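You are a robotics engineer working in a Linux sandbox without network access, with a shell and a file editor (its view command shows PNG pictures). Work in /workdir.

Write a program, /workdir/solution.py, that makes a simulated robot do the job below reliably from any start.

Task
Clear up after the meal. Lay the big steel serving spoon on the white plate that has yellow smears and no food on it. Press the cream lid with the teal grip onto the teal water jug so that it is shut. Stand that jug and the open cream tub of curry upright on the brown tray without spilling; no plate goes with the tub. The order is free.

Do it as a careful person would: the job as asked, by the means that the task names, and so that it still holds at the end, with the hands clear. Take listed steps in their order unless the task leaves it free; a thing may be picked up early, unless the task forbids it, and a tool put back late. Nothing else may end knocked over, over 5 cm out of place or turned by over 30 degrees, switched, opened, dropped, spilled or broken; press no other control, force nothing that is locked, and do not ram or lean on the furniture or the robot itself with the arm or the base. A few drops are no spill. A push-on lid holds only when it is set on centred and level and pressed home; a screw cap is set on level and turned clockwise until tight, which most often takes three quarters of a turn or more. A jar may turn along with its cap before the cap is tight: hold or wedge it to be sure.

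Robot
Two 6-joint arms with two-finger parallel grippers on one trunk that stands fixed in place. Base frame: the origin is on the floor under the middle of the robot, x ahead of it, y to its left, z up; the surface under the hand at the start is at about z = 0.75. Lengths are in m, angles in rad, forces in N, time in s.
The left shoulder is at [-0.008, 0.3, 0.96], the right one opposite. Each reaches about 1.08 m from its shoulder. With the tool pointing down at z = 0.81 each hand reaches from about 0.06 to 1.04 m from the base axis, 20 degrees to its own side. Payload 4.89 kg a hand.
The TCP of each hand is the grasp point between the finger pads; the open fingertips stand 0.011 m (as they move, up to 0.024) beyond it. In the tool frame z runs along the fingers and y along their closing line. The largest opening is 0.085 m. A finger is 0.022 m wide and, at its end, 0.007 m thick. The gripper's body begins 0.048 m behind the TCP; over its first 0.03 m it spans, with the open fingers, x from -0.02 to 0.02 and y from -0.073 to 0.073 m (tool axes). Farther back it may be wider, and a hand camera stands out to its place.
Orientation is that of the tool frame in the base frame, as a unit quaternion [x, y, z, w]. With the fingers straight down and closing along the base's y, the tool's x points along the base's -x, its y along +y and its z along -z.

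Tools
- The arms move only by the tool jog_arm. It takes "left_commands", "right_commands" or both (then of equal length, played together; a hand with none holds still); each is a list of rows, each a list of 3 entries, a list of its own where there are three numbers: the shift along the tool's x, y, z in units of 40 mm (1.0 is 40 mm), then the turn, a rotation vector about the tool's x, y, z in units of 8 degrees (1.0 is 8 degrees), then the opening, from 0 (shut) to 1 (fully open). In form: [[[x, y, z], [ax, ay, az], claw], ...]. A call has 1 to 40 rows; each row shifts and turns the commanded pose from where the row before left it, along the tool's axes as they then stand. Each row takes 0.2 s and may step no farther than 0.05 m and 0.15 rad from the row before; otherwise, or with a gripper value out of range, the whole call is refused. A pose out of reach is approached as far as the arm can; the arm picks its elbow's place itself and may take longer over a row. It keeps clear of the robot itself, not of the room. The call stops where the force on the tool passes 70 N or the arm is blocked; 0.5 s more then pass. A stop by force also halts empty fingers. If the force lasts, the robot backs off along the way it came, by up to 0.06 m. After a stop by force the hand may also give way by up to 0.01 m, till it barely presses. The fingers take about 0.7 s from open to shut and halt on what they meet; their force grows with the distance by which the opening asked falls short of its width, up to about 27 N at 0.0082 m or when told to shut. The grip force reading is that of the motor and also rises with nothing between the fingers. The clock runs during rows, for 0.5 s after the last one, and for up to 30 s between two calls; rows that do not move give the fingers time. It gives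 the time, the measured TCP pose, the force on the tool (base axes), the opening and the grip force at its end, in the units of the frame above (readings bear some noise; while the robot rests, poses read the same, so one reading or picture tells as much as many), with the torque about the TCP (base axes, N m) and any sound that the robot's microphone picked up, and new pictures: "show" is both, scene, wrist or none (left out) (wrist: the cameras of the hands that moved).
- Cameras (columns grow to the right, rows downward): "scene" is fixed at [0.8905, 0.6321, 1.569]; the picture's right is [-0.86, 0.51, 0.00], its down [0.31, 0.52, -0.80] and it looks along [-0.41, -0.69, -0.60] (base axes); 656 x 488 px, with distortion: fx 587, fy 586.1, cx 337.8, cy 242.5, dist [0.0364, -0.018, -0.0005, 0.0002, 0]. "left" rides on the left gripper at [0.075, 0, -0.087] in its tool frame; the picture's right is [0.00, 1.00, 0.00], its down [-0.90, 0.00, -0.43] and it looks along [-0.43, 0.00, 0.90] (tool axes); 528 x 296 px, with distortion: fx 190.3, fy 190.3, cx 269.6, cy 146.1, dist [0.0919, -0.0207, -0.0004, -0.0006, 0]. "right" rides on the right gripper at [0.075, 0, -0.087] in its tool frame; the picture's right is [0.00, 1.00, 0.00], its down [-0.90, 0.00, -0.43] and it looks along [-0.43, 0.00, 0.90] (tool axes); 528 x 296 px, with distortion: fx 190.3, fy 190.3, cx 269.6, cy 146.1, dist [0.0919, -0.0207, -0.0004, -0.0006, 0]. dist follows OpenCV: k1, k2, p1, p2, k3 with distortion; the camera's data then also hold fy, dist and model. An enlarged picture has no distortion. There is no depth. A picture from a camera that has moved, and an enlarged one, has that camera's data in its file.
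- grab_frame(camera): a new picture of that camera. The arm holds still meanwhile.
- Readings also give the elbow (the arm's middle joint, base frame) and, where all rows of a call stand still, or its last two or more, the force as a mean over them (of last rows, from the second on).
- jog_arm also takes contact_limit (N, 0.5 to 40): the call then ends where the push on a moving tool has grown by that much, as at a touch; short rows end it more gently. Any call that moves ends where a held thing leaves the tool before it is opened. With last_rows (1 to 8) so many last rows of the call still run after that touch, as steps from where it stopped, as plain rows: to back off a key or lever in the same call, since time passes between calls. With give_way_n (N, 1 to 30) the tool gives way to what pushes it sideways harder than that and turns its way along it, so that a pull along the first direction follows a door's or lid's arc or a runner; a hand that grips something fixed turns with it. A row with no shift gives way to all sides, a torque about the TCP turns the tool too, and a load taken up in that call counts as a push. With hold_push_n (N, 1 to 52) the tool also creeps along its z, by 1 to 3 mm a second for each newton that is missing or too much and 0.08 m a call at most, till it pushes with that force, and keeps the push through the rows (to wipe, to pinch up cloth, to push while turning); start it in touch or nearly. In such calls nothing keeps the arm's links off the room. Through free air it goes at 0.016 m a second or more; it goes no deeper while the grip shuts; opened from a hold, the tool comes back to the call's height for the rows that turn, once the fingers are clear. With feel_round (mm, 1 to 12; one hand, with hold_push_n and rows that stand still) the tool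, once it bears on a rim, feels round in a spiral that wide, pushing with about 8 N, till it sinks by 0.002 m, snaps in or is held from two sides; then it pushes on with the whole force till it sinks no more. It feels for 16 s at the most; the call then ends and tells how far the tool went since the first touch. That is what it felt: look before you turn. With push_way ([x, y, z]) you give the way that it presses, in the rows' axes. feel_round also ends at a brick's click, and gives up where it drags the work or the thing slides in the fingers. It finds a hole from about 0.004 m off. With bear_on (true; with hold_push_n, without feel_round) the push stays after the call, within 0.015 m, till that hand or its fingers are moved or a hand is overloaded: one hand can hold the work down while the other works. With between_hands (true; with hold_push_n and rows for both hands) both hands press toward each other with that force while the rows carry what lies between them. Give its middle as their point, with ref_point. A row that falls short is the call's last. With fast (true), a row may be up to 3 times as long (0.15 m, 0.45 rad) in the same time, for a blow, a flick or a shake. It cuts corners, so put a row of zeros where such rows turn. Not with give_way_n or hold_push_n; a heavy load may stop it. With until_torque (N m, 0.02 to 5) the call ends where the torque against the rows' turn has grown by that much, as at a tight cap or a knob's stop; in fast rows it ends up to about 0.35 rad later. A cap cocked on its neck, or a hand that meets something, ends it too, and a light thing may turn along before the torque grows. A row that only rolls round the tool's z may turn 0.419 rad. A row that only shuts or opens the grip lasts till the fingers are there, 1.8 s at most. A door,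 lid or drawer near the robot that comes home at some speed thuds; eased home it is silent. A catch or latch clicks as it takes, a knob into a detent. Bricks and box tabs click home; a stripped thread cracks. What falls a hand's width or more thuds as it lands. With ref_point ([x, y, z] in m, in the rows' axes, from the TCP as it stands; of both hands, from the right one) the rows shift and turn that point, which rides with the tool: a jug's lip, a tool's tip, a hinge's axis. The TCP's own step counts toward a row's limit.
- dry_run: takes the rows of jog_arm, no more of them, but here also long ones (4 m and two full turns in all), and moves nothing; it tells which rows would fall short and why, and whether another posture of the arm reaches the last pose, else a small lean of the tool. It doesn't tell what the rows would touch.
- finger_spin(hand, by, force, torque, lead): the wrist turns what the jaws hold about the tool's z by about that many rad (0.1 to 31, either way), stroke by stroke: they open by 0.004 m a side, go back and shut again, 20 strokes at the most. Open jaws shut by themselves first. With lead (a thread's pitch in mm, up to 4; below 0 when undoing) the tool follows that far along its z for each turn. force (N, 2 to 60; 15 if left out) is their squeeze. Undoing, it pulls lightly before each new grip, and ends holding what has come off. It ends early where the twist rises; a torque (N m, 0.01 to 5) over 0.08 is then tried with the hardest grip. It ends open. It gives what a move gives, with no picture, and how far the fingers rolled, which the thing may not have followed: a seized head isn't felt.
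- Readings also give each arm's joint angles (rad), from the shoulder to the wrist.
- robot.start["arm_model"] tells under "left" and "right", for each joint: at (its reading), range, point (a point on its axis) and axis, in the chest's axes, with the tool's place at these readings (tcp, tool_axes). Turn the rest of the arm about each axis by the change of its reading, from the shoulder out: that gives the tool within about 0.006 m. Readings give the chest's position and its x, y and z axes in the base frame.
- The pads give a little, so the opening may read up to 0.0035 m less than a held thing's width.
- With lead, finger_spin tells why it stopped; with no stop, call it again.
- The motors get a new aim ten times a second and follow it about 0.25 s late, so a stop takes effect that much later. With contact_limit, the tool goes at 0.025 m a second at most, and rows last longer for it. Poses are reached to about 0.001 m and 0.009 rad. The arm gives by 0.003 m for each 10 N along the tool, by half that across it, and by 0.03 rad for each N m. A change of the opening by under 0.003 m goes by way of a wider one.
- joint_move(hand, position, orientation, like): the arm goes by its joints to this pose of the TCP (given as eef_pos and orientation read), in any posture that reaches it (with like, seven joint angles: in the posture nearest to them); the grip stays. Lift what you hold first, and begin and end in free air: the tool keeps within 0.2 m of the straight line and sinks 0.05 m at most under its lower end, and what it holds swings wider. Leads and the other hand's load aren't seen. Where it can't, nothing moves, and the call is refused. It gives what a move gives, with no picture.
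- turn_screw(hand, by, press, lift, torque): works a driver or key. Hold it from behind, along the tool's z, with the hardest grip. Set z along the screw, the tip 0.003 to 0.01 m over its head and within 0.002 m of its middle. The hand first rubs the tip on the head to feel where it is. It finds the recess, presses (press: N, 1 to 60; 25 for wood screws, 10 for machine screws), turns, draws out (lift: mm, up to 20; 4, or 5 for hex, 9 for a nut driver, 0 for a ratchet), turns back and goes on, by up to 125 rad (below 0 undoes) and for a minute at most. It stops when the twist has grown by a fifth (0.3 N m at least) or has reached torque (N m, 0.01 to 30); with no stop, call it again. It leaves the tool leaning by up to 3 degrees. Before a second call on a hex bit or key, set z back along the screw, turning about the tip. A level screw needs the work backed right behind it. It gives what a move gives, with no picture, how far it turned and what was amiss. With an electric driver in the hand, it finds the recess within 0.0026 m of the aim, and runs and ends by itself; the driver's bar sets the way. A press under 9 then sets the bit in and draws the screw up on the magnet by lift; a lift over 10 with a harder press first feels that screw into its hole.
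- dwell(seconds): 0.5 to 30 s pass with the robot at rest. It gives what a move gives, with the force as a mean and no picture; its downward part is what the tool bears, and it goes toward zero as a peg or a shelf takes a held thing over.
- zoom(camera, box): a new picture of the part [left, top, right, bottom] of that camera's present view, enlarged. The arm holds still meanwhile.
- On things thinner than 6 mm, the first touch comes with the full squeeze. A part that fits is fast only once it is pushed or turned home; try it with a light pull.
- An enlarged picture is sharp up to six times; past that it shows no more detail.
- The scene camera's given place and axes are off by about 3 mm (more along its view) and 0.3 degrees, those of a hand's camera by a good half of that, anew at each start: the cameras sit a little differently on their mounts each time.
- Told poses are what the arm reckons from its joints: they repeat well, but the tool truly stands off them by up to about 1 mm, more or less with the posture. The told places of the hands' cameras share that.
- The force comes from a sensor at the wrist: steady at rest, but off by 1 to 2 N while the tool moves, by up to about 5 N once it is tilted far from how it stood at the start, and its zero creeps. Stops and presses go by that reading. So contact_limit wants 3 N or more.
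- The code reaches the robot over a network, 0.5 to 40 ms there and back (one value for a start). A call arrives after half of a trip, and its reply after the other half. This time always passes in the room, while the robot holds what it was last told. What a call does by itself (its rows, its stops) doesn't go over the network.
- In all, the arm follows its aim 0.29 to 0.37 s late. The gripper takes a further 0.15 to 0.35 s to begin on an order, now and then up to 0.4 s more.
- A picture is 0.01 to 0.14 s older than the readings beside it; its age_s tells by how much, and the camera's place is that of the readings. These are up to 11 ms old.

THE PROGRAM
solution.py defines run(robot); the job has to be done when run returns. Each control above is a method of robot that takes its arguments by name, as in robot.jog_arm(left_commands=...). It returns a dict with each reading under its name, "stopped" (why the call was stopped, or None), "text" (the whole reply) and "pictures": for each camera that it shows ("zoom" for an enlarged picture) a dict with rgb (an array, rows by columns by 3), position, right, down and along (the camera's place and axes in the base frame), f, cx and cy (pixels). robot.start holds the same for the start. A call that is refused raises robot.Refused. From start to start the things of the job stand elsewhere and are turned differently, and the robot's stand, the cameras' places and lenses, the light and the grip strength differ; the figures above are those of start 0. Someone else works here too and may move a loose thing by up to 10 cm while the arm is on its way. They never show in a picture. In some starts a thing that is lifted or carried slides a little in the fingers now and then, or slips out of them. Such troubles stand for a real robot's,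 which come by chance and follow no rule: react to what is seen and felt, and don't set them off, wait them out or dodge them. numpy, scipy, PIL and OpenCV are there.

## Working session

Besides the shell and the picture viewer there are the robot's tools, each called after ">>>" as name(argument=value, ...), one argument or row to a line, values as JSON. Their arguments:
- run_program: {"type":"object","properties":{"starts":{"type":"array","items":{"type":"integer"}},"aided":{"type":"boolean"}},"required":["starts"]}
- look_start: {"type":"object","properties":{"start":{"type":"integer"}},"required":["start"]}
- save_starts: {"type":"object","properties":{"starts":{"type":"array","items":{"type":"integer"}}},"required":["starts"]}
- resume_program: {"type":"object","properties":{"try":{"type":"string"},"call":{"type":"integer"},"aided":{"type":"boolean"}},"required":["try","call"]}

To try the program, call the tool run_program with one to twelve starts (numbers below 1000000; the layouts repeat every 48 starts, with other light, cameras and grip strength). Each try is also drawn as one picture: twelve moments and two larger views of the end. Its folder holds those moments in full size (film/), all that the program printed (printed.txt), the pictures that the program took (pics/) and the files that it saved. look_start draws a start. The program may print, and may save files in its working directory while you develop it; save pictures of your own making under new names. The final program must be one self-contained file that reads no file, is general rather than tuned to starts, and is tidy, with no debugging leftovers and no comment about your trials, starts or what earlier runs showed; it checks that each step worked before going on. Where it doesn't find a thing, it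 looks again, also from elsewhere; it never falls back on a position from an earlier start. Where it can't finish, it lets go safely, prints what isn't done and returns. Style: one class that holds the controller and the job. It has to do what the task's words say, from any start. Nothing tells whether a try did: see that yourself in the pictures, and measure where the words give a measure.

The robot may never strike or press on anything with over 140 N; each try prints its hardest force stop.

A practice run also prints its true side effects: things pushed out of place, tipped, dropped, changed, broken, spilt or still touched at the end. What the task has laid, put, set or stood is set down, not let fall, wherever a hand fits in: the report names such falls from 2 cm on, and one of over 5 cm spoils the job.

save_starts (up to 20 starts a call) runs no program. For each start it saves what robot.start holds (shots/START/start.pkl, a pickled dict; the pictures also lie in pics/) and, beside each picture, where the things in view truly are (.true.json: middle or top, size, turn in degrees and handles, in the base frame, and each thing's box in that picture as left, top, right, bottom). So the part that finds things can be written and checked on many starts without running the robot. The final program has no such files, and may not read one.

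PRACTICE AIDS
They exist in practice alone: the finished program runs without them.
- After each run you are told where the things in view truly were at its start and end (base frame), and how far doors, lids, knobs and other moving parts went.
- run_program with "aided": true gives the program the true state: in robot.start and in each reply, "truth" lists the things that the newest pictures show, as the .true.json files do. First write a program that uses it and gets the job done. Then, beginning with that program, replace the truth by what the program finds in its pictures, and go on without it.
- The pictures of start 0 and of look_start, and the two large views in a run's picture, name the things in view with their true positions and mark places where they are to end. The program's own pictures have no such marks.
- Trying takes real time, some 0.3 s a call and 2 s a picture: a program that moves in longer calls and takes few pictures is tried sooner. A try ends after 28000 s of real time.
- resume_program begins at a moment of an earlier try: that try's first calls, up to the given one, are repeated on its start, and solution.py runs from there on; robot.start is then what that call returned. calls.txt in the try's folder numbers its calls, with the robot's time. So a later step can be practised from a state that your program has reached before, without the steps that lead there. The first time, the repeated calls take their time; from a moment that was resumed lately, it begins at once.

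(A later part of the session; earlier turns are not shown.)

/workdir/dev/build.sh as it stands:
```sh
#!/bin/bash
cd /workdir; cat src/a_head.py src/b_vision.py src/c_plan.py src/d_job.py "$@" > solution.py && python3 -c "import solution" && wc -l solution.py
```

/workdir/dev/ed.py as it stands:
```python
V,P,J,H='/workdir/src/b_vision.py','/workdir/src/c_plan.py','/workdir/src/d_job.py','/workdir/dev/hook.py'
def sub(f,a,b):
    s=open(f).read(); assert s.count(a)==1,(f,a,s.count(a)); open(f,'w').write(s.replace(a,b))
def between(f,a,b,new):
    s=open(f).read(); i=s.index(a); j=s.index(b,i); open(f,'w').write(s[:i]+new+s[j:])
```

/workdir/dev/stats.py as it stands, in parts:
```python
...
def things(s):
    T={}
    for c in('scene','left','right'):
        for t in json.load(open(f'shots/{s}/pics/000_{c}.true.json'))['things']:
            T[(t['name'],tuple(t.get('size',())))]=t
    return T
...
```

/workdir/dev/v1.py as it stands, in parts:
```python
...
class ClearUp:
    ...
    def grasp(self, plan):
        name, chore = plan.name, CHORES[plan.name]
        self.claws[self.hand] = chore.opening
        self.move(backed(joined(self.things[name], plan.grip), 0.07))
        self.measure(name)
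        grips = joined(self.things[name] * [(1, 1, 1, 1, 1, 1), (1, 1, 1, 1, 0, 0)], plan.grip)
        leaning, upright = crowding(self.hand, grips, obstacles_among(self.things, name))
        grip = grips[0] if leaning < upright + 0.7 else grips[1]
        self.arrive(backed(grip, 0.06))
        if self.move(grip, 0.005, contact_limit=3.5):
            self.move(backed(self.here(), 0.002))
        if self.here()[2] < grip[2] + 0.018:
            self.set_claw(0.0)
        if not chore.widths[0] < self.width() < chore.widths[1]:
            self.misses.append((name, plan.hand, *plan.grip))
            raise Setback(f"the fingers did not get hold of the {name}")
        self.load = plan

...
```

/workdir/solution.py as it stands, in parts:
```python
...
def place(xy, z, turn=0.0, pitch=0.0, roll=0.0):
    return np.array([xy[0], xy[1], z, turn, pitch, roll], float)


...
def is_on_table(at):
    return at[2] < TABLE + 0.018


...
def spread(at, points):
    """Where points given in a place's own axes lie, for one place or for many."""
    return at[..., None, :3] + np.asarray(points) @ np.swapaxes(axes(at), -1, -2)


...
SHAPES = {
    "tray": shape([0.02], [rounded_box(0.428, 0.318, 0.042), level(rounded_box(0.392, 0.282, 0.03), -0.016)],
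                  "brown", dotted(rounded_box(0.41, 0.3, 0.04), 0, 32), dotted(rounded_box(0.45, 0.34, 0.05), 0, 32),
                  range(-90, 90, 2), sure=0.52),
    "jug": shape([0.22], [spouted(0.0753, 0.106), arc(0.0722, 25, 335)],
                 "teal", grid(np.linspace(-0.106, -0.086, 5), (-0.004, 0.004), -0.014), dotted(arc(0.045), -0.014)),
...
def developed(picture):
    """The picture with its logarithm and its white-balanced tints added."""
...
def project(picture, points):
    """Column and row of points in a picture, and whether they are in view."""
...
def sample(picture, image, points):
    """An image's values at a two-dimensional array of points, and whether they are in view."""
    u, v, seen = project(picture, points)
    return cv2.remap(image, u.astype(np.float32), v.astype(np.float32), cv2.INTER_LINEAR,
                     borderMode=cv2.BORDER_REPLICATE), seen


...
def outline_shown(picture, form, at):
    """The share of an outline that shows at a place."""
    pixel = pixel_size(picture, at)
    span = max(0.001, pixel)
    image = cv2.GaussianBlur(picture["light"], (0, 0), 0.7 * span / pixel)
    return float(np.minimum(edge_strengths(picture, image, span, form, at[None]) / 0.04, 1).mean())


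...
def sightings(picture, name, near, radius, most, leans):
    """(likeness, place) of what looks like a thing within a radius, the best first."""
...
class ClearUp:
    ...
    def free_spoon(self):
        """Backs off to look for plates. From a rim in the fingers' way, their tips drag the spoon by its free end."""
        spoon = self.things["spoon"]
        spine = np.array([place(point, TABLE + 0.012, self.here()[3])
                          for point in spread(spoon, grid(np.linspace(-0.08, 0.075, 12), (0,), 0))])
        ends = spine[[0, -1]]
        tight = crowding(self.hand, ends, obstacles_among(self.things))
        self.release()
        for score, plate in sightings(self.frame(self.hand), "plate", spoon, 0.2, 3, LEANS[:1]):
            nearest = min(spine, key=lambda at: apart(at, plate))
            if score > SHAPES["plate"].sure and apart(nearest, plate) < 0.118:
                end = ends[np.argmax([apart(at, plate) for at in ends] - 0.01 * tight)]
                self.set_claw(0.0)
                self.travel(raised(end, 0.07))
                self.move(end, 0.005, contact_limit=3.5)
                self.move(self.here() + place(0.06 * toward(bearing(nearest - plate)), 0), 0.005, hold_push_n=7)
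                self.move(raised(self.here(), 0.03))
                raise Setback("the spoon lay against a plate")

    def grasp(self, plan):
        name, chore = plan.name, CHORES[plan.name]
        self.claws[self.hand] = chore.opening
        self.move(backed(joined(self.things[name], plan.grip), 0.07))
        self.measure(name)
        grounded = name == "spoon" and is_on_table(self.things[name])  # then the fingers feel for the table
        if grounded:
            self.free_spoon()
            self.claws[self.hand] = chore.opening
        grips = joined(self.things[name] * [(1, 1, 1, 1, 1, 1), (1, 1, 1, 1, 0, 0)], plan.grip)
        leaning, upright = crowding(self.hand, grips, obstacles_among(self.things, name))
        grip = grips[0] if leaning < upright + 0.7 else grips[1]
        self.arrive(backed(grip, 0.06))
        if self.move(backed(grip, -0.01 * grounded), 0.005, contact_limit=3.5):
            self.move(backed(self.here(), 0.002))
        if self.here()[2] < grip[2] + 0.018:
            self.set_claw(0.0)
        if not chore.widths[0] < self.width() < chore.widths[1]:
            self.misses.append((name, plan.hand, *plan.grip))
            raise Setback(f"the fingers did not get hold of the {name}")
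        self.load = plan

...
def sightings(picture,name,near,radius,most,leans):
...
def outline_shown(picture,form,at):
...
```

>>> run_program(
  starts=[201,203,204,205,206],
  aided=true,
)

```text
start 201: the program ran to its end; ended at 506 s after 325 calls; force stops 0; side effects: none; picture: runs/030_start201/film.png
truly, at the start (base frame, m): serving spoon middle [0.717, -0.107, 0.78], turned -125.0 degrees; curry plate middle [0.296, -0.167, 0.764], turned -50.0 degrees; water jug middle [0.46, -0.264, 0.859], turned 28.0 degrees; canteen tray middle [0.518, 0.27, 0.761], turned -170.0 degrees; food tub middle [0.749, -0.295, 0.788], turned -52.0 degrees; jug lid middle [0.551, -0.42, 0.997], turned 2.0 degrees; water jug middle [0.529, -0.421, 0.869], turned 2.0 degrees; jug lid middle [0.47, -0.056, 0.764], turned -90.0 degrees
truly, at the end (base frame, m): serving spoon middle [0.311, -0.177, 0.776], turned -29.0 degrees; curry plate middle [0.296, -0.168, 0.764], turned -49.0 degrees; water jug middle [0.404, 0.251, 0.863], turned 25.0 degrees; canteen tray middle [0.518, 0.27, 0.761], turned -170.0 degrees; food tub middle [0.749, -0.295, 0.788], turned -52.0 degrees; holder cap middle [0.254, -0.034, 0.764], turned -46.0 degrees; toothpick holder middle [0.278, -0.01, 0.764], turned -46.0 degrees; yoghurt plate middle [0.296, -0.355, 0.764], turned -15.0 degrees; water jug middle [0.529, -0.421, 0.869], turned 2.0 degrees; jug lid middle [0.551, -0.42, 0.997], turned 2.0 degrees; chicken scrap middle [0.63, -0.081, 0.765], turned -120.0 degrees; chicken bone middle [0.644, -0.089, 0.766], turned -145.0 degrees; chicken scrap middle [0.65, -0.109, 0.767], turned -71.0 degrees; flatbread piece middle [0.664, -0.092, 0.758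]; chicken scrap middle [0.671, -0.095, 0.766], turned -100.0 degrees; bread plate middle [0.674, -0.106, 0.764], turned -82.0 degrees
cycle 0 0.19 [0.641, -0.036, 0.779] -88.0 17 t 152.6
cycle 1 0.77 [0.4, -0.153, 0.753] -83.0 3 t 211.6
Setback: the spoon lay against a plate.
cycle 2 0.26 [0.564, -0.089, 0.753] -92.0 3 t 311.5
Setback: the spoon lay against a plate.
cycle 3 0.84 [0.368, -0.173, 0.773] -32.0 8 t 413.0
Setback: the fingers did not get hold of the spoon.
Setback: the spoon slipped out of the fingers.
harness the hand has no clear way
t 505.6

start 203: the program ran to its end; ended at 523 s after 346 calls; force stops 0; side effects: none; picture: runs/030_start203/film.png
truly, at the start (base frame, m): serving spoon middle [0.717, -0.107, 0.78], turned -125.0 degrees; curry plate middle [0.296, -0.167, 0.764], turned -50.0 degrees; water jug middle [0.46, -0.264, 0.859], turned 28.0 degrees; canteen tray middle [0.516, 0.29, 0.761], turned 7.0 degrees; food tub middle [0.749, -0.295, 0.788], turned -52.0 degrees; jug lid middle [0.551, -0.42, 0.997], turned 2.0 degrees; water jug middle [0.529, -0.421, 0.869], turned 2.0 degrees; potato piece middle [0.727, -0.297, 0.777], turned -128.0 degrees; chicken piece middle [0.756, -0.316, 0.776], turned -28.0 degrees; chicken piece middle [0.758, -0.278, 0.777], turned -50.0 degrees; underplate middle [0.752, -0.291, 0.764], turned -70.0 degrees; yoghurt plate middle [0.296, -0.355, 0.764], turned -15.0 degrees; jug lid middle [0.47, -0.056, 0.764], turned -90.0 degrees
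truly, at the end (base frame, m): serving spoon middle [0.305, -0.175, 0.777], turned -43.0 degrees; curry plate middle [0.296, -0.167, 0.764], turned -50.0 degrees; water jug middle [0.399, 0.319, 0.863], turned 24.0 degrees; canteen tray middle [0.516, 0.29, 0.761], turned 7.0 degrees; food tub middle [0.749, -0.295, 0.788], turned -52.0 degrees; holder cap middle [0.254, -0.034, 0.764], turned -46.0 degrees; toothpick holder middle [0.278, -0.01, 0.764], turned -46.0 degrees; yoghurt plate middle [0.296, -0.355, 0.764], turned -15.0 degrees; water jug middle [0.529, -0.421, 0.869], turned 2.0 degrees; jug lid middle [0.551, -0.42, 0.997], turned 2.0 degrees; chicken scrap middle [0.63, -0.082, 0.765], turned -118.0 degrees; chicken bone middle [0.645, -0.09, 0.766], turned -143.0 degrees; chicken scrap middle [0.651, -0.108, 0.767], turned -67.0 degrees; flatbread piece middle [0.665, -0.092, 0.758]; chicken scrap middle [0.672, -0.095, 0.765], turned -107.0 degrees; bread plate middle [0.675, -0.105, 0.764], turned -80.0 degrees
cycle 0 0.26 [0.622, -0.103, 0.78] -97.0 3 t 138.6
Setback: the fingers did not get hold of the spoon.
cycle 1 0.82 [0.39, -0.151, 0.753] -75.0 3 t 203.3
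Setback: the spoon lay against a plate.
cycle 2 0.27 [0.619, -0.055, 0.776] -106.0 0 t 300.1
Setback: the fingers did not get hold of the spoon.
Setback: the spoon lay against a plate.
cycle 3 0.73 [0.42, -0.148, 0.753] -62.0 3 t 416.8
cycle 4 0.19 [0.653, -0.082, 0.78] -117.0 3 t 487.8
t 522.0

start 204: the program ran to its end; ended at 556 s after 360 calls; force stops 0; side effects: none; picture: runs/030_start204/film.png
truly, at the start (base frame, m): serving spoon middle [0.717, -0.057, 0.78], turned -125.0 degrees; curry plate middle [0.296, -0.117, 0.764], turned -50.0 degrees; water jug middle [0.46, -0.214, 0.859], turned 28.0 degrees; canteen tray middle [0.528, 0.301, 0.761], turned 1.0 degrees; food tub middle [0.749, -0.245, 0.788], turned -52.0 degrees; jug lid middle [0.551, -0.37, 0.997], turned 2.0 degrees; water jug middle [0.529, -0.371, 0.869], turned 2.0 degrees; potato piece middle [0.726, -0.247, 0.777], turned -128.0 degrees; chicken piece middle [0.756, -0.266, 0.776], turned -28.0 degrees; chicken piece middle [0.758, -0.228, 0.777], turned -50.0 degrees; underplate middle [0.752, -0.241, 0.764], turned -70.0 degrees
truly, at the end (base frame, m): serving spoon middle [0.304, -0.124, 0.777], turned -41.0 degrees; curry plate middle [0.296, -0.117, 0.764], turned -50.0 degrees; water jug middle [0.626, 0.344, 0.863], turned 32.0 degrees; canteen tray middle [0.528, 0.301, 0.761], turned 1.0 degrees; food tub middle [0.749, -0.245, 0.788], turned -52.0 degrees; holder cap middle [0.254, 0.016, 0.764], turned -46.0 degrees; toothpick holder middle [0.278, 0.04, 0.764], turned -46.0 degrees; yoghurt plate middle [0.296, -0.305, 0.764], turned -15.0 degrees; jug lid middle [0.551, -0.37, 0.997], turned 2.0 degrees; water jug middle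 [0.529, -0.371, 0.869], turned 2.0 degrees; chicken scrap middle [0.632, -0.035, 0.765], turned -115.0 degrees; chicken bone middle [0.647, -0.041, 0.766], turned -139.0 degrees; chicken scrap middle [0.655, -0.06, 0.767], turned -66.0 degrees; flatbread piece middle [0.667, -0.043, 0.758]; chicken scrap middle [0.674, -0.046, 0.765], turned -102.0 degrees; bread plate middle [0.678, -0.055, 0.764], turned -77.0 degrees
cycle 0 0.23 [0.62, -0.051, 0.78] -101.0 4 t 140.1
Setback: the fingers did not get hold of the spoon.
cycle 1 0.84 [0.385, -0.032, 0.753] -39.0 3 t 204.1
cycle 2 0.18 [0.641, 0.019, 0.778] -90.0 16 t 259.2
Setback: the fingers did not get hold of the spoon.
cycle 3 0.81 [0.383, -0.068, 0.753] -75.0 3 t 363.4
Setback: the spoon lay against a plate.
cycle 4 0.2 [0.612, 0.031, 0.769] -113.0 15 t 470.6
Setback: the spoon lay against a plate.
t 554.5

start 205: the program ran to its end; ended at 582 s after 390 calls; force stops 0; side effects: none; picture: runs/030_start205/film.png
truly, at the start (base frame, m): serving spoon middle [0.767, -0.107, 0.78], turned -125.0 degrees; curry plate middle [0.346, -0.167, 0.764], turned -50.0 degrees; water jug middle [0.51, -0.264, 0.859], turned 28.0 degrees; canteen tray middle [0.632, 0.223, 0.761], turned 179.0 degrees; food tub middle [0.799, -0.295, 0.788], turned -52.0 degrees; jug lid middle [0.601, -0.42, 0.997], turned 2.0 degrees; water jug middle [0.579, -0.421, 0.869], turned 2.0 degrees; yoghurt plate middle [0.346, -0.355, 0.764], turned -15.0 degrees; toothpick holder middle [0.329, -0.011, 0.764], turned -46.0 degrees
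truly, at the end (base frame, m): serving spoon middle [0.359, -0.179, 0.776], turned -40.0 degrees; curry plate middle [0.346, -0.167, 0.764], turned -50.0 degrees; water jug middle [0.73, 0.215, 0.863], turned 31.0 degrees; canteen tray middle [0.632, 0.223, 0.761], turned 179.0 degrees; food tub middle [0.799, -0.295, 0.788], turned -52.0 degrees; holder cap middle [0.304, -0.034, 0.764], turned -46.0 degrees; toothpick holder middle [0.328, -0.01, 0.764], turned -46.0 degrees; yoghurt plate middle [0.346, -0.355, 0.764], turned -15.0 degrees; jug lid middle [0.601, -0.42, 0.997], turned 2.0 degrees; water jug middle [0.579, -0.421, 0.869], turned 2.0 degrees; chicken scrap middle [0.68, -0.082, 0.765], turned -117.0 degrees; chicken bone middle [0.695, -0.089, 0.766], turned -142.0 degrees; chicken scrap middle [0.701, -0.109, 0.767], turned -70.0 degrees; flatbread piece middle [0.715, -0.092, 0.758]; chicken scrap middle [0.722, -0.095, 0.766], turned -104.0 degrees; bread plate middle [0.725, -0.105, 0.764], turned -80.0 degrees
cycle 0 0.36 [0.623, -0.08, 0.753] -107.0 3 t 142.9
Setback: the spoon lay against a plate.
cycle 1 0.79 [0.449, -0.148, 0.753] -75.0 3 t 242.6
Setback: the spoon lay against a plate.
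cycle 2 0.21 [0.689, -0.09, 0.78] -112.0 3 t 341.0
cycle 3 0.82 [0.433, -0.112, 0.753] -58.0 3 t 405.9
Setback: the spoon lay against a plate.
Setback: the spoon slipped out of the fingers.
cycle 4 0.28 [0.622, -0.061, 0.753] -102.0 3 t 499.9
Setback: the spoon lay against a plate.
t 580.3

start 206: the program ran to its end; ended at 485 s after 326 calls; force stops 0; side effects: none; picture: runs/030_start206/film.png
truly, at the start (base frame, m): serving spoon middle [0.717, -0.157, 0.78], turned -125.0 degrees; curry plate middle [0.296, -0.217, 0.764], turned -50.0 degrees; water jug middle [0.46, -0.314, 0.859], turned 28.0 degrees; canteen tray middle [0.519, 0.216, 0.761], turned -164.0 degrees; food tub middle [0.749, -0.345, 0.788], turned -52.0 degrees; jug lid middle [0.551, -0.47, 0.997], turned 2.0 degrees; water jug middle [0.529, -0.471, 0.869], turned 2.0 degrees; jug lid middle [0.47, -0.106, 0.764], turned -90.0 degrees; toothpick holder middle [0.279, -0.061, 0.764], turned -46.0 degrees; chicken scrap middle [0.63, -0.132, 0.765], turned -117.0 degrees; chicken bone middle [0.645, -0.139, 0.766], turned -142.0 degrees; potato piece middle [0.726, -0.347, 0.777], turned -128.0 degrees; holder cap middle [0.255, -0.084, 0.764], turned -49.0 degrees; chicken piece middle [0.756, -0.366, 0.776], turned -28.0 degrees; chicken scrap middle [0.651, -0.159, 0.767], turned -70.0 degrees; chicken scrap middle [0.672, -0.145, 0.765], turned -105.0 degrees
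truly, at the end (base frame, m): serving spoon middle [0.314, -0.226, 0.776], turned -29.0 degrees; curry plate middle [0.296, -0.217, 0.764], turned -50.0 degrees; water jug middle [0.401, 0.221, 0.863], turned 33.0 degrees; canteen tray middle [0.519, 0.216, 0.761], turned -164.0 degrees; food tub middle [0.749, -0.345, 0.788], turned -52.0 degrees; holder cap middle [0.254, -0.084, 0.764], turned -46.0 degrees; yoghurt plate middle [0.296, -0.405, 0.764], turned -15.0 degrees; toothpick holder middle [0.278, -0.06, 0.764], turned -46.0 degrees; water jug middle [0.529, -0.471, 0.869], turned 2.0 degrees; jug lid middle [0.551, -0.47, 0.997], turned 2.0 degrees; chicken scrap middle [0.63, -0.132, 0.765], turned -117.0 degrees; chicken bone middle [0.645, -0.139, 0.766], turned -143.0 degrees; chicken scrap middle [0.651, -0.159, 0.767], turned -70.0 degrees; flatbread piece middle [0.664, -0.142, 0.758]; chicken scrap middle [0.671, -0.145, 0.765], turned -106.0 degrees; bread plate middle [0.675, -0.155, 0.764], turned -80.0 degrees
Setback: the jug has slid in the fingers.
cycle 0 0.24 [0.578, -0.104, 0.753] -102.0 3 t 167.2
Setback: the spoon lay against a plate.
cycle 1 0.86 [0.387, -0.161, 0.753] -73.0 3 t 268.8
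Setback: the spoon lay against a plate.
harness the hand has no clear way
cycle 3 0.81 [0.385, -0.174, 0.753] -67.0 3 t 369.1
Setback: the spoon lay against a plate.
cycle 4 0.17 [0.645, -0.149, 0.778] -122.0 2 t 449.5
t 483.8
```

```bash
cd /workdir && python3 - <<'E'
import sys; sys.path.insert(0,'dev')
from ed import *
sub(J,'''"""Backs off to look for plates. From a rim in the fingers' way, their tips drag the spoon by its free end."""''',
      '''"""Looks for a plate's rim in the fingers' way and drags the spoon from it, pressing on its free end."""''')
sub(J,'''is_on_table(self.things[name])  # then the fingers feel for the table
''','''is_on_table(self.things[name])
''')
sub(J,'''0.005, contact_limit=3.5):
''','''0.005, contact_limit=3.5):  # the table under a spoon is felt for
''')
E
dev/build.sh && cp solution.py dev/v2.py && md5sum solution.py && awk 'length>120' solution.py | wc -l; grep -nE "open\(|truth|imwrite|\.save|pickle|json|dev only" solution.py; python3 -m pyflakes solution.py 2>&1 | head -3; diff dev/v1.py solution.py; tail -4 solution.py
```

```text
1004 solution.py
a0bcbf8bec7333114a998cd2c3bbcd27  solution.py
0
python3.13: No module named pyflakes
54a55,58
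> def is_on_table(at):
>     return at[2] < TABLE + 0.018
> 
> 
773c777
<         at[4:] *= is_leaning(at)
---
>         at[4:] *= is_leaning(at) and not is_on_table(at)
775a780,798
>     def free_spoon(self):
>         """Looks for a plate's rim in the fingers' way and drags the spoon from it, pressing on its free end."""
>         spoon = self.things["spoon"]
>         spine = np.array([place(point, TABLE + 0.012, self.here()[3])
>                           for point in spread(spoon, grid(np.linspace(-0.08, 0.075, 12), (0,), 0))])
>         ends = spine[[0, -1]]
>         tight = crowding(self.hand, ends, obstacles_among(self.things))
>         self.release()
>         for score, plate in sightings(self.frame(self.hand), "plate", spoon, 0.2, 3, LEANS[:1]):
>             nearest = min(spine, key=lambda at: apart(at, plate))
>             if score > SHAPES["plate"].sure and apart(nearest, plate) < 0.118:
>                 end = ends[np.argmax([apart(at, plate) for at in ends] - 0.01 * tight)]
>                 self.set_claw(0.0)
>                 self.travel(raised(end, 0.07))
>                 self.move(end, 0.005, contact_limit=3.5)
>                 self.move(self.here() + place(0.06 * toward(bearing(nearest - plate)), 0), 0.005, hold_push_n=7)
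>                 self.move(raised(self.here(), 0.03))
>                 raise Setback("the spoon lay against a plate")
> 
780a804,807
>         grounded = name == "spoon" and is_on_table(self.things[name])
>         if grounded:
>             self.free_spoon()
>             self.claws[self.hand] = chore.opening
785c812
<         if self.move(grip, 0.005, contact_limit=3.5):
---
>         if self.move(backed(grip, -0.01 * grounded), 0.005, contact_limit=3.5):  # the table under a spoon is felt for


def run(robot):
    ClearUp(robot).work()
```

>>> run_program(
  starts=[11020,52131,93242,134353,175464,216575,257686,298797,339908,381019,422130,463241],
)

```text
start 11020: the program ran to its end; ended at 245 s after 174 calls; force stops 0; side effects: none; picture: runs/031_start11020/film.png
truly, at the start (base frame, m): serving spoon middle [0.717, -0.107, 0.78], turned -125.0 degrees; curry plate middle [0.296, -0.167, 0.764], turned -50.0 degrees; water jug middle [0.46, -0.264, 0.859], turned 28.0 degrees; canteen tray middle [0.482, 0.267, 0.761], turned 173.0 degrees; food tub middle [0.749, -0.295, 0.788], turned -52.0 degrees; jug lid middle [0.551, -0.42, 0.997], turned 2.0 degrees; water jug middle [0.529, -0.421, 0.869], turned 2.0 degrees; jug lid middle [0.47, -0.056, 0.764], turned -90.0 degrees; chicken scrap middle [0.63, -0.082, 0.765], turned -117.0 degrees; chicken bone middle [0.645, -0.089, 0.766], turned -142.0 degrees; chicken scrap middle [0.651, -0.109, 0.767], turned -70.0 degrees; chicken scrap middle [0.672, -0.095, 0.765], turned -105.0 degrees; flatbread piece middle [0.665, -0.092, 0.758]; bread plate middle [0.675, -0.105, 0.764], turned -80.0 degrees; yoghurt plate middle [0.296, -0.355, 0.764], turned -15.0 degrees
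truly, at the end (base frame, m): serving spoon middle [0.304, -0.177, 0.777], turned -44.0 degrees; curry plate middle [0.296, -0.167, 0.764], turned -50.0 degrees; water jug middle [0.373, 0.318, 0.863], turned 25.0 degrees; canteen tray middle [0.482, 0.267, 0.761], turned 173.0 degrees; food tub middle [0.58, 0.22, 0.787], turned 114.0 degrees; jug lid middle [0.551, -0.42, 0.997], turned 2.0 degrees; jug lid middle [0.395, 0.329, 0.974], turned 24.0 degrees
Setback: the tub has slid in the fingers.
All done.

start 52131: the program ran to its end; ended at 228 s after 147 calls; force stops 0; side effects: none; picture: runs/031_start52131/film.png
truly, at the start (base frame, m): serving spoon middle [0.717, -0.107, 0.78], turned -125.0 degrees; curry plate middle [0.296, -0.167, 0.764], turned -50.0 degrees; water jug middle [0.46, -0.264, 0.859], turned 28.0 degrees; canteen tray middle [0.568, 0.219, 0.761], turned 0.0 degrees; food tub middle [0.749, -0.295, 0.788], turned -52.0 degrees; jug lid middle [0.551, -0.42, 0.997], turned 2.0 degrees; water jug middle [0.529, -0.421, 0.869], turned 2.0 degrees
truly, at the end (base frame, m): serving spoon middle [0.307, -0.176, 0.777], turned -44.0 degrees; curry plate middle [0.296, -0.167, 0.764], turned -50.0 degrees; water jug middle [0.457, 0.222, 0.863], turned 32.0 degrees; canteen tray middle [0.568, 0.219, 0.761], turned 0.0 degrees; food tub middle [0.672, 0.184, 0.787], turned -150.0 degrees; jug lid middle [0.551, -0.42, 0.997], turned 2.0 degrees
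All done.

start 93242: the program ran to its end; ended at 226 s after 158 calls; force stops 0; side effects: none; picture: runs/031_start93242/film.png
truly, at the start (base frame, m): serving spoon middle [0.767, -0.057, 0.78], turned -125.0 degrees; curry plate middle [0.346, -0.117, 0.764], turned -50.0 degrees; water jug middle [0.51, -0.214, 0.859], turned 28.0 degrees; canteen tray middle [0.485, 0.297, 0.761], turned -177.0 degrees; food tub middle [0.799, -0.245, 0.788], turned -52.0 degrees; jug lid middle [0.601, -0.37, 0.997], turned 2.0 degrees; water jug middle [0.579, -0.371, 0.869], turned 2.0 degrees
truly, at the end (base frame, m): serving spoon middle [0.353, -0.124, 0.777], turned -47.0 degrees; curry plate middle [0.346, -0.117, 0.764], turned -50.0 degrees; water jug middle [0.371, 0.335, 0.863], turned 35.0 degrees; canteen tray middle [0.485, 0.297, 0.761], turned -177.0 degrees; food tub middle [0.589, 0.271, 0.787], turned 123.0 degrees; jug lid middle [0.392, 0.35, 0.974], turned 34.0 degrees
All done.

start 134353: the program ran to its end; ended at 223 s after 147 calls; force stops 0; side effects: none; picture: runs/031_start134353/film.png
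truly, at the start (base frame, m): serving spoon middle [0.767, -0.107, 0.78], turned -125.0 degrees; curry plate middle [0.346, -0.167, 0.764], turned -50.0 degrees; water jug middle [0.51, -0.264, 0.859], turned 28.0 degrees; canteen tray middle [0.558, 0.251, 0.761], turned -178.0 degrees; food tub middle [0.799, -0.295, 0.788], turned -52.0 degrees; jug lid middle [0.601, -0.42, 0.997], turned 2.0 degrees; water jug middle [0.579, -0.421, 0.869], turned 2.0 degrees; jug lid middle [0.52, -0.056, 0.764], turned -90.0 degrees; yoghurt plate middle [0.346, -0.355, 0.764], turned -15.0 degrees; toothpick holder middle [0.329, -0.011, 0.764], turned -46.0 degrees
truly, at the end (base frame, m): serving spoon middle [0.354, -0.175, 0.777], turned -49.0 degrees; curry plate middle [0.346, -0.167, 0.764], turned -50.0 degrees; water jug middle [0.447, 0.209, 0.863], turned 35.0 degrees; canteen tray middle [0.558, 0.251, 0.761], turned -178.0 degrees; food tub middle [0.665, 0.224, 0.787], turned -74.0 degrees; jug lid middle [0.601, -0.42, 0.997], turned 2.0 degrees
All done.

start 175464: the program ran to its end; ended at 227 s after 152 calls; force stops 0; side effects: none; picture: runs/031_start175464/film.png
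truly, at the start (base frame, m): serving spoon middle [0.717, -0.107, 0.78], turned -125.0 degrees; curry plate middle [0.296, -0.167, 0.764], turned -50.0 degrees; water jug middle [0.46, -0.264, 0.859], turned 28.0 degrees; canteen tray middle [0.524, 0.263, 0.761], turned -179.0 degrees; food tub middle [0.749, -0.295, 0.788], turned -52.0 degrees; jug lid middle [0.551, -0.42, 0.997], turned 2.0 degrees; water jug middle [0.529, -0.421, 0.869], turned 2.0 degrees; potato piece middle [0.726, -0.297, 0.777], turned -128.0 degrees; chicken piece middle [0.756, -0.316, 0.776], turned -28.0 degrees; chicken piece middle [0.758, -0.278, 0.777], turned -50.0 degrees; underplate middle [0.752, -0.291, 0.764], turned -70.0 degrees; tub lid middle [0.825, -0.5, 0.754], turned -82.0 degrees; jug lid middle [0.47, -0.056, 0.764], turned -90.0 degrees
truly, at the end (base frame, m): serving spoon middle [0.305, -0.175, 0.777], turned -44.0 degrees; curry plate middle [0.296, -0.167, 0.764], turned -50.0 degrees; water jug middle [0.414, 0.303, 0.863], turned 33.0 degrees; canteen tray middle [0.524, 0.263, 0.761], turned -179.0 degrees; food tub middle [0.629, 0.23, 0.787], turned 121.0 degrees; jug lid middle [0.551, -0.42, 0.997], turned 2.0 degrees
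All done.

start 216575: the program ran to its end; ended at 274 s after 182 calls; force stops 0; side effects: none; picture: runs/031_start216575/film.png
truly, at the start (base frame, m): serving spoon middle [0.717, -0.057, 0.78], turned -125.0 degrees; curry plate middle [0.296, -0.117, 0.764], turned -50.0 degrees; water jug middle [0.46, -0.214, 0.859], turned 28.0 degrees; canteen tray middle [0.601, 0.331, 0.761], turned -180.0 degrees; food tub middle [0.749, -0.245, 0.788], turned -52.0 degrees; jug lid middle [0.551, -0.37, 0.997], turned 2.0 degrees; water jug middle [0.529, -0.371, 0.869], turned 2.0 degrees; jug lid middle [0.47, -0.006, 0.764], turned -90.0 degrees; chicken scrap middle [0.63, -0.032, 0.765], turned -117.0 degrees
truly, at the end (base frame, m): serving spoon middle [0.306, -0.125, 0.777], turned -46.0 degrees; curry plate middle [0.296, -0.117, 0.764], turned -50.0 degrees; water jug middle [0.489, 0.369, 0.863], turned 31.0 degrees; canteen tray middle [0.601, 0.331, 0.761], turned -180.0 degrees; food tub middle [0.704, 0.298, 0.787], turned 120.0 degrees; jug lid middle [0.51, 0.382, 0.974], turned 30.0 degrees; jug lid middle [0.551, -0.37, 0.997], turned 2.0 degrees
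Setback: the jug has slid in the fingers.
Setback: the jug has slid in the fingers.
All done.

start 257686: the program ran to its end; ended at 223 s after 157 calls; force stops 0; side effects: none; picture: runs/031_start257686/film.png
truly, at the start (base frame, m): serving spoon middle [0.717, -0.057, 0.78], turned -125.0 degrees; curry plate middle [0.296, -0.117, 0.764], turned -50.0 degrees; water jug middle [0.46, -0.214, 0.859], turned 28.0 degrees; canteen tray middle [0.555, 0.298, 0.761], turned 4.0 degrees; food tub middle [0.749, -0.245, 0.788], turned -52.0 degrees; jug lid middle [0.551, -0.37, 0.997], turned 2.0 degrees; water jug middle [0.529, -0.371, 0.869], turned 2.0 degrees; jug lid middle [0.47, -0.006, 0.764], turned -90.0 degrees; chicken scrap middle [0.63, -0.032, 0.765], turned -117.0 degrees; chicken bone middle [0.645, -0.039, 0.766], turned -142.0 degrees; yoghurt plate middle [0.296, -0.305, 0.764], turned -15.0 degrees; chicken scrap middle [0.651, -0.059, 0.767], turned -70.0 degrees; chicken scrap middle [0.672, -0.045, 0.765], turned -105.0 degrees; flatbread piece middle [0.665, -0.042, 0.758]; bread plate middle [0.675, -0.055, 0.764], turned -80.0 degrees
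truly, at the end (base frame, m): serving spoon middle [0.303, -0.125, 0.777], turned -49.0 degrees; curry plate middle [0.296, -0.117, 0.764], turned -50.0 degrees; water jug middle [0.652, 0.309, 0.863], turned 35.0 degrees; canteen tray middle [0.555, 0.298, 0.761], turned 4.0 degrees; food tub middle [0.448, 0.338, 0.787], turned 19.0 degrees; jug lid middle [0.551, -0.37, 0.997], turned 2.0 degrees
All done.

start 298797: the program ran to its end; ended at 328 s after 220 calls; force stops 0; side effects: none; picture: runs/031_start298797/film.png
truly, at the start (base frame, m): serving spoon middle [0.767, -0.157, 0.78], turned -125.0 degrees; curry plate middle [0.346, -0.217, 0.764], turned -50.0 degrees; water jug middle [0.51, -0.314, 0.859], turned 28.0 degrees; canteen tray middle [0.557, 0.194, 0.761], turned -180.0 degrees; food tub middle [0.799, -0.345, 0.788], turned -52.0 degrees; jug lid middle [0.601, -0.47, 0.997], turned 2.0 degrees; water jug middle [0.579, -0.471, 0.869], turned 2.0 degrees; jug lid middle [0.52, -0.106, 0.764], turned -90.0 degrees; toothpick holder middle [0.329, -0.061, 0.764], turned -46.0 degrees; holder cap middle [0.305, -0.084, 0.764], turned -49.0 degrees; chicken scrap middle [0.68, -0.132, 0.765], turned -117.0 degrees; chicken bone middle [0.695, -0.139, 0.766], turned -142.0 degrees; chicken scrap middle [0.701, -0.159, 0.767], turned -70.0 degrees
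truly, at the end (base frame, m): serving spoon middle [0.351, -0.226, 0.777], turned -51.0 degrees; curry plate middle [0.346, -0.217, 0.764], turned -50.0 degrees; water jug middle [0.445, 0.19, 0.863], turned 46.0 degrees; canteen tray middle [0.557, 0.194, 0.761], turned -180.0 degrees; food tub middle [0.799, -0.345, 0.788], turned -52.0 degrees; jug lid middle [0.604, -0.467, 0.997], turned -5.0 degrees
Setback: the other jug is nowhere to be seen.
Setback: stopped in row 10 (right hand): the arm was blocked (forearm on something outside); the commanded pose is now the measured one.
Setback: stopped in row 10 (right hand): the arm was blocked (forearm on something outside); the commanded pose is now the measured one.
Setback: stopped in row 9 (right hand): the arm was blocked (forearm on something outside); the commanded pose is now the measured one.
Setback: stopped in row 9 (right hand): the arm was blocked (forearm on something outside); the commanded pose is now the measured one.
Setback: stopped in row 10 (right hand): the arm was blocked (forearm on something outside); the commanded pose is now the measured one.
Setback: stopped in row 10 (right hand): the arm was blocked (forearm on something outside); the commanded pose is now the measured one.
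Setback: stopped in row 10 (right hand): the arm was blocked (forearm on something outside); the commanded pose is now the measured one.
Setback: stopped in row 9 (right hand): the arm was blocked (forearm on something outside); the commanded pose is now the measured one.
Setback: stopped in row 9 (right hand): the arm was blocked (forearm on something outside); the commanded pose is now the measured one.
Setback: stopped in row 9 (right hand): the arm was blocked (forearm on something outside); the commanded pose is now the measured one.
Not done: stand the curry tub on the tray.

start 339908: the program ran to its end; ended at 238 s after 154 calls; force stops 0; side effects: none; picture: runs/031_start339908/film.png
truly, at the start (base frame, m): serving spoon middle [0.717, -0.157, 0.78], turned -125.0 degrees; curry plate middle [0.296, -0.217, 0.764], turned -50.0 degrees; water jug middle [0.46, -0.314, 0.859], turned 28.0 degrees; canteen tray middle [0.392, 0.293, 0.761], turned 94.0 degrees; food tub middle [0.749, -0.345, 0.788], turned -52.0 degrees; jug lid middle [0.551, -0.47, 0.997], turned 2.0 degrees; water jug middle [0.529, -0.471, 0.869], turned 2.0 degrees; potato piece middle [0.726, -0.347, 0.777], turned -128.0 degrees; chicken piece middle [0.756, -0.366, 0.776], turned -28.0 degrees; chicken piece middle [0.758, -0.328, 0.777], turned -50.0 degrees; underplate middle [0.752, -0.341, 0.764], turned -70.0 degrees; tub lid middle [0.825, -0.55, 0.754], turned -82.0 degrees
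truly, at the end (base frame, m): serving spoon middle [0.307, -0.227, 0.777], turned -44.0 degrees; curry plate middle [0.296, -0.217, 0.764], turned -50.0 degrees; water jug middle [0.378, 0.396, 0.863], turned 21.0 degrees; canteen tray middle [0.392, 0.293, 0.761], turned 94.0 degrees; food tub middle [0.437, 0.192, 0.787], turned -101.0 degrees; jug lid middle [0.551, -0.47, 0.997], turned 2.0 degrees; jug lid middle [0.402, 0.405, 0.974], turned 21.0 degrees
All done.

start 381019: the program ran to its end; ended at 228 s after 155 calls; force stops 0; side effects: none; picture: runs/031_start381019/film.png
truly, at the start (base frame, m): serving spoon middle [0.717, -0.157, 0.78], turned -125.0 degrees; curry plate middle [0.296, -0.217, 0.764], turned -50.0 degrees; water jug middle [0.46, -0.314, 0.859], turned 28.0 degrees; canteen tray middle [0.477, 0.271, 0.761], turned -180.0 degrees; food tub middle [0.749, -0.345, 0.788], turned -52.0 degrees; jug lid middle [0.551, -0.47, 0.997], turned 2.0 degrees; water jug middle [0.529, -0.471, 0.869], turned 2.0 degrees; jug lid middle [0.47, -0.106, 0.764], turned -90.0 degrees; yoghurt plate middle [0.296, -0.405, 0.764], turned -15.0 degrees; chicken scrap middle [0.63, -0.132, 0.765], turned -117.0 degrees; chicken bone middle [0.645, -0.139, 0.766], turned -142.0 degrees; potato piece middle [0.727, -0.347, 0.777], turned -128.0 degrees; chicken scrap middle [0.672, -0.145, 0.765], turned -105.0 degrees; chicken scrap middle [0.651, -0.159, 0.767], turned -70.0 degrees; flatbread piece middle [0.665, -0.142, 0.758]
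truly, at the end (base frame, m): serving spoon middle [0.303, -0.227, 0.777], turned -49.0 degrees; curry plate middle [0.296, -0.217, 0.764], turned -50.0 degrees; water jug middle [0.365, 0.267, 0.863], turned 32.0 degrees; canteen tray middle [0.477, 0.271, 0.761], turned 180.0 degrees; food tub middle [0.582, 0.235, 0.787], turned -150.0 degrees; jug lid middle [0.551, -0.47, 0.997], turned 2.0 degrees
All done.

start 422130: the program ran to its end; ended at 229 s after 149 calls; force stops 0; side effects: none; picture: runs/031_start422130/film.png
truly, at the start (base frame, m): serving spoon middle [0.717, -0.157, 0.78], turned -125.0 degrees; curry plate middle [0.296, -0.217, 0.764], turned -50.0 degrees; water jug middle [0.46, -0.314, 0.859], turned 28.0 degrees; canteen tray middle [0.593, 0.216, 0.761], turned -178.0 degrees; food tub middle [0.749, -0.345, 0.788], turned -52.0 degrees; jug lid middle [0.551, -0.47, 0.997], turned 2.0 degrees; water jug middle [0.529, -0.471, 0.869], turned 2.0 degrees; toothpick holder middle [0.279, -0.061, 0.764], turned -46.0 degrees
truly, at the end (base frame, m): serving spoon middle [0.303, -0.224, 0.777], turned -54.0 degrees; curry plate middle [0.296, -0.217, 0.764], turned -50.0 degrees; water jug middle [0.486, 0.174, 0.863], turned 34.0 degrees; canteen tray middle [0.593, 0.216, 0.761], turned -178.0 degrees; food tub middle [0.702, 0.187, 0.787], turned -163.0 degrees; jug lid middle [0.551, -0.47, 0.997], turned 2.0 degrees
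All done.

start 463241: the program ran to its end; ended at 228 s after 155 calls; force stops 0; side effects: none; picture: runs/031_start463241/film.png
truly, at the start (base frame, m): serving spoon middle [0.717, -0.057, 0.78], turned -125.0 degrees; curry plate middle [0.296, -0.117, 0.764], turned -50.0 degrees; water jug middle [0.46, -0.214, 0.859], turned 28.0 degrees; canteen tray middle [0.519, 0.281, 0.761], turned 175.0 degrees; food tub middle [0.749, -0.245, 0.788], turned -52.0 degrees; jug lid middle [0.551, -0.37, 0.997], turned 2.0 degrees; water jug middle [0.529, -0.371, 0.869], turned 2.0 degrees; potato piece middle [0.726, -0.247, 0.777], turned -128.0 degrees; chicken piece middle [0.756, -0.266, 0.776], turned -28.0 degrees
truly, at the end (base frame, m): serving spoon middle [0.304, -0.125, 0.777], turned -43.0 degrees; curry plate middle [0.296, -0.117, 0.764], turned -50.0 degrees; water jug middle [0.404, 0.252, 0.863], turned 24.0 degrees; canteen tray middle [0.519, 0.281, 0.761], turned 175.0 degrees; food tub middle [0.618, 0.235, 0.787], turned -155.0 degrees; jug lid middle [0.551, -0.37, 0.997], turned 2.0 degrees
All done.
```

```bash
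cd /workdir; ls runs/031_start298797/pics | grep -E "(left|right).png" | head -9 | tr '\n' ' '; cat runs/031_start298797/pics/004_right.json | head -c 600; echo; cat > dev/oj.py <<'E'
import sys,glob,json,numpy as np
sys.path.insert(0,'/workdir')
from PIL import Image
import solution as S
def load(f):
    j=json.load(open(f[:-4]+'.json')); p={k:(np.array(v) if isinstance(v,list) else v) for k,v in j.items()}
    p['rgb']=np.array(Image.open(f).convert('RGB')); return S.developed(p)
if __name__=='__main__':
    at=S.place((.595,-.47),S.TABLE+.243); form=S.SHAPES['other jug']
    ims=[]
    for f in sorted(glob.glob('runs/031_start298797/pics/0[0-3]*.png'))[3:]:
        p=load(f); u,v,seen=S.project(p,S.spread(at,form.points))
        if seen.mean()<.8: continue
        s=S.sightings(p,'other jug',at,.03,2,[(0,0)])
        t,_=S.sample(p,p['tint'],S.spread(at[None],form.patch)); c,_=S.sample(p,p['rgb'],S.spread(at[None],form.patch))
        print(f[-14:],round(seen.mean(),2),[round(a,2) for a,b in s],round(S.outline_shown(p,form,s[0][1]),2) if s else None,np.median(t[0],0).round(3),np.median(c[0],0))
        ims.append(f)
    M=Image.new('RGB',(1056,592))
    for k,f in enumerate(ims[:4]):
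        im=Image.open(f).convert('RGB'); im.thumbnail((528,296)); M.paste(im,((k%2)*528,(k//2)*296))
    M.save('view/m3.png')
E
python3 dev/oj.py
```

```text
000_left.png 000_right.png 004_right.png 016_right.png 020_right.png 024_left.png 026_left.png 034_right.png 038_right.png {"position": [0.4309, -0.1539, 1.3618], "right": [-0.1437, -0.9896, 0.0008], "down": [-0.9866, 0.1432, -0.078], "along": [0.077, -0.0121, -0.997], "f": 190.3, "cx": 269.6, "cy": 146.1, "fy": 190.3, "dist": [0.0919, -0.0207, -0.0004, -0.0006, 0], "model": "radial", "age_s": 0.05}
/004_right.png 1.0 [np.float64(0.89), np.float64(0.88)] 0.89 [ 0.311 -0.1  ] [228.  171.  197.5]
s/013_zoom.png 1.0 [np.float64(0.19)] 0.95 [ 0.032 -0.014] [208.5 156.  181. ]
/016_right.png 1.0 [np.float64(0.8), np.float64(0.34)] 0.8 [ 0.312 -0.094] [192.5 144.  166.5]
s/017_zoom.png 1.0 [np.float64(0.2)] 0.8 [ 0.069 -0.024] [213.  161.5 185.5]
```

View /workdir/view/m3.png

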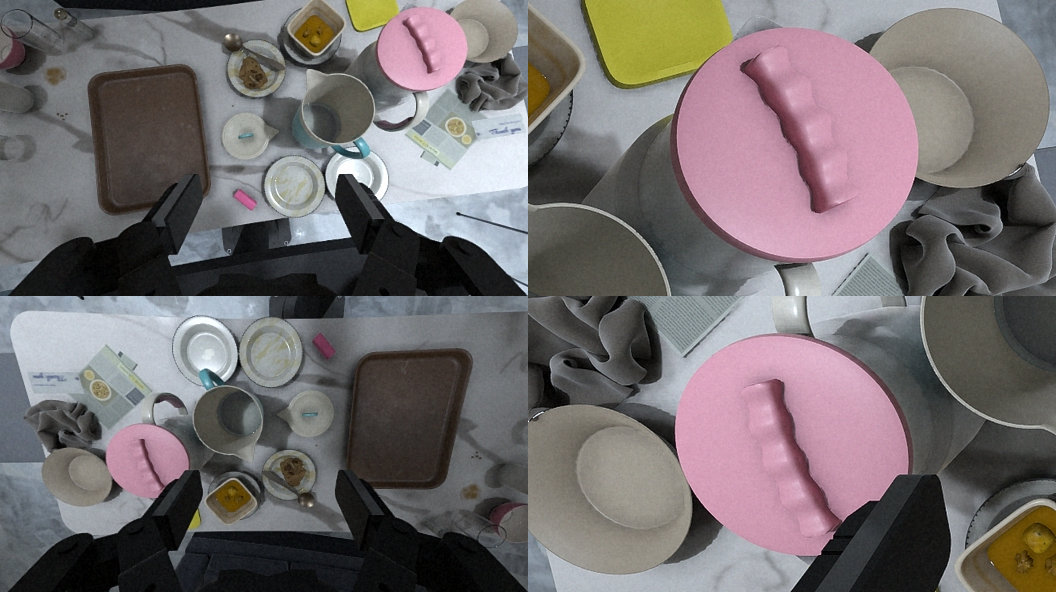

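```bash
cd /workdir && nproc && cat > dev/wb.py <<'E'
import glob,numpy as np,cv2,pickle
from multiprocessing import Pool
np.set_printoptions(precision=3,suppress=True,linewidth=200)
def white(rgb):
    light=np.log(rgb.astype(np.float32)+6); smooth=cv2.GaussianBlur(light,(0,0),.9); tint=smooth[...,:2]-smooth[...,1:]
    pale=(smooth[...,1]>=np.percentile(smooth[...,1],60))&(np.abs(tint).max(-1)<.3)
    return np.median(tint[pale],axis=0) if pale.any() else np.zeros(2)
def one(d):
    cv2.setNumThreads(1); out=[]; cam=None
    for f in sorted(glob.glob(d+'/pics/*.png')):
        kind=f[:-4].split('_')[-1]
        if kind=='scene' or '/000_' in f: continue
        if kind!='zoom': cam=kind
        out.append((f,cam,kind=='zoom',white(cv2.imread(f)[...,::-1])))
    return out
if __name__=='__main__':
    ds=sorted(glob.glob('runs/02[1-4]_*')+glob.glob('runs/031_*'))
    R=Pool().map(one,ds); F=[];Z=[];M=[];first=[]
    for r in R:
        for cam in('left','right'):
            w=[x[3] for x in r if x[1]==cam and not x[2]]; m=np.median(w,0); M.append(m); first.append(w[0]-m)
            for x in r:
                if x[1]==cam: (Z if x[2] else F).append(x[3]-m)
    q=[0,.2,2,50,98,99.8,100]
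    for n,a in(('camera',M),('first',first),('frames',F),('zooms',Z)): print(n,len(a)); print(np.percentile(a,q,axis=0).T)
E
python3 dev/wb.py
```

```text
2
camera 104
[[-0.043 -0.041 -0.028  0.026  0.091  0.113  0.118]
 [-0.026 -0.023 -0.008  0.046  0.114  0.127  0.129]]
first 104
[[-0.01  -0.01  -0.009 -0.002  0.002  0.003  0.003]
 [-0.013 -0.013 -0.012 -0.003  0.008  0.008  0.008]]
frames 2469
[[-0.023 -0.018 -0.01   0.     0.017  0.024  0.03 ]
 [-0.023 -0.02  -0.014  0.     0.033  0.049  0.069]]
zooms 1875
[[-0.03  -0.028 -0.018  0.003  0.022  0.116  0.274]
 [-0.098 -0.046 -0.015  0.006  0.072  0.092  0.099]]
```

```bash
cd /workdir && ls && ls src dev && cat dev/build.sh && cat dev/ed.py && md5sum solution.py dev/v2.py
```

```text
dev
pics
runs
shots
solution.py
src
start0
view
dev:
b_vision_v1.py
base.py
build.sh
col.py
cyc.sh
drop.py
drop2.py
drop3.py
drop4.py
ds.py
ed.py
ends.py
evalv.py
fake.py
fing.py
fing2.py
geo.py
hook.py
look.py
montage.py
oj.py
old_aided.py
press_a.py
show.sh
slid.py
slides.py
sp1.py
sp2.py
sp3.py
src_v1
stats.py
stuck.py
summ.py
t1.py
t10.py
t2.py
t20.py
t3.py
t4.py
t5.py
t6.py
t7.py
t8.py
t9.py
tplan.py
tplan2.py
v1.py
v2.py
wb.py

src:
a_head.py
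b_vision.py
c_plan.py
d_job.py
#!/bin/bash
cd /workdir; cat src/a_head.py src/b_vision.py src/c_plan.py src/d_job.py "$@" > solution.py && python3 -c "import solution" && wc -l solution.py
V,P,J,H='/workdir/src/b_vision.py','/workdir/src/c_plan.py','/workdir/src/d_job.py','/workdir/dev/hook.py'
def sub(f,a,b):
    s=open(f).read(); assert s.count(a)==1,(f,a,s.count(a)); open(f,'w').write(s.replace(a,b))
def between(f,a,b,new):
    s=open(f).read(); i=s.index(a); j=s.index(b,i); open(f,'w').write(s[:i]+new+s[j:])
a0bcbf8bec7333114a998cd2c3bbcd27  solution.py
a0bcbf8bec7333114a998cd2c3bbcd27  dev/v2.py
```

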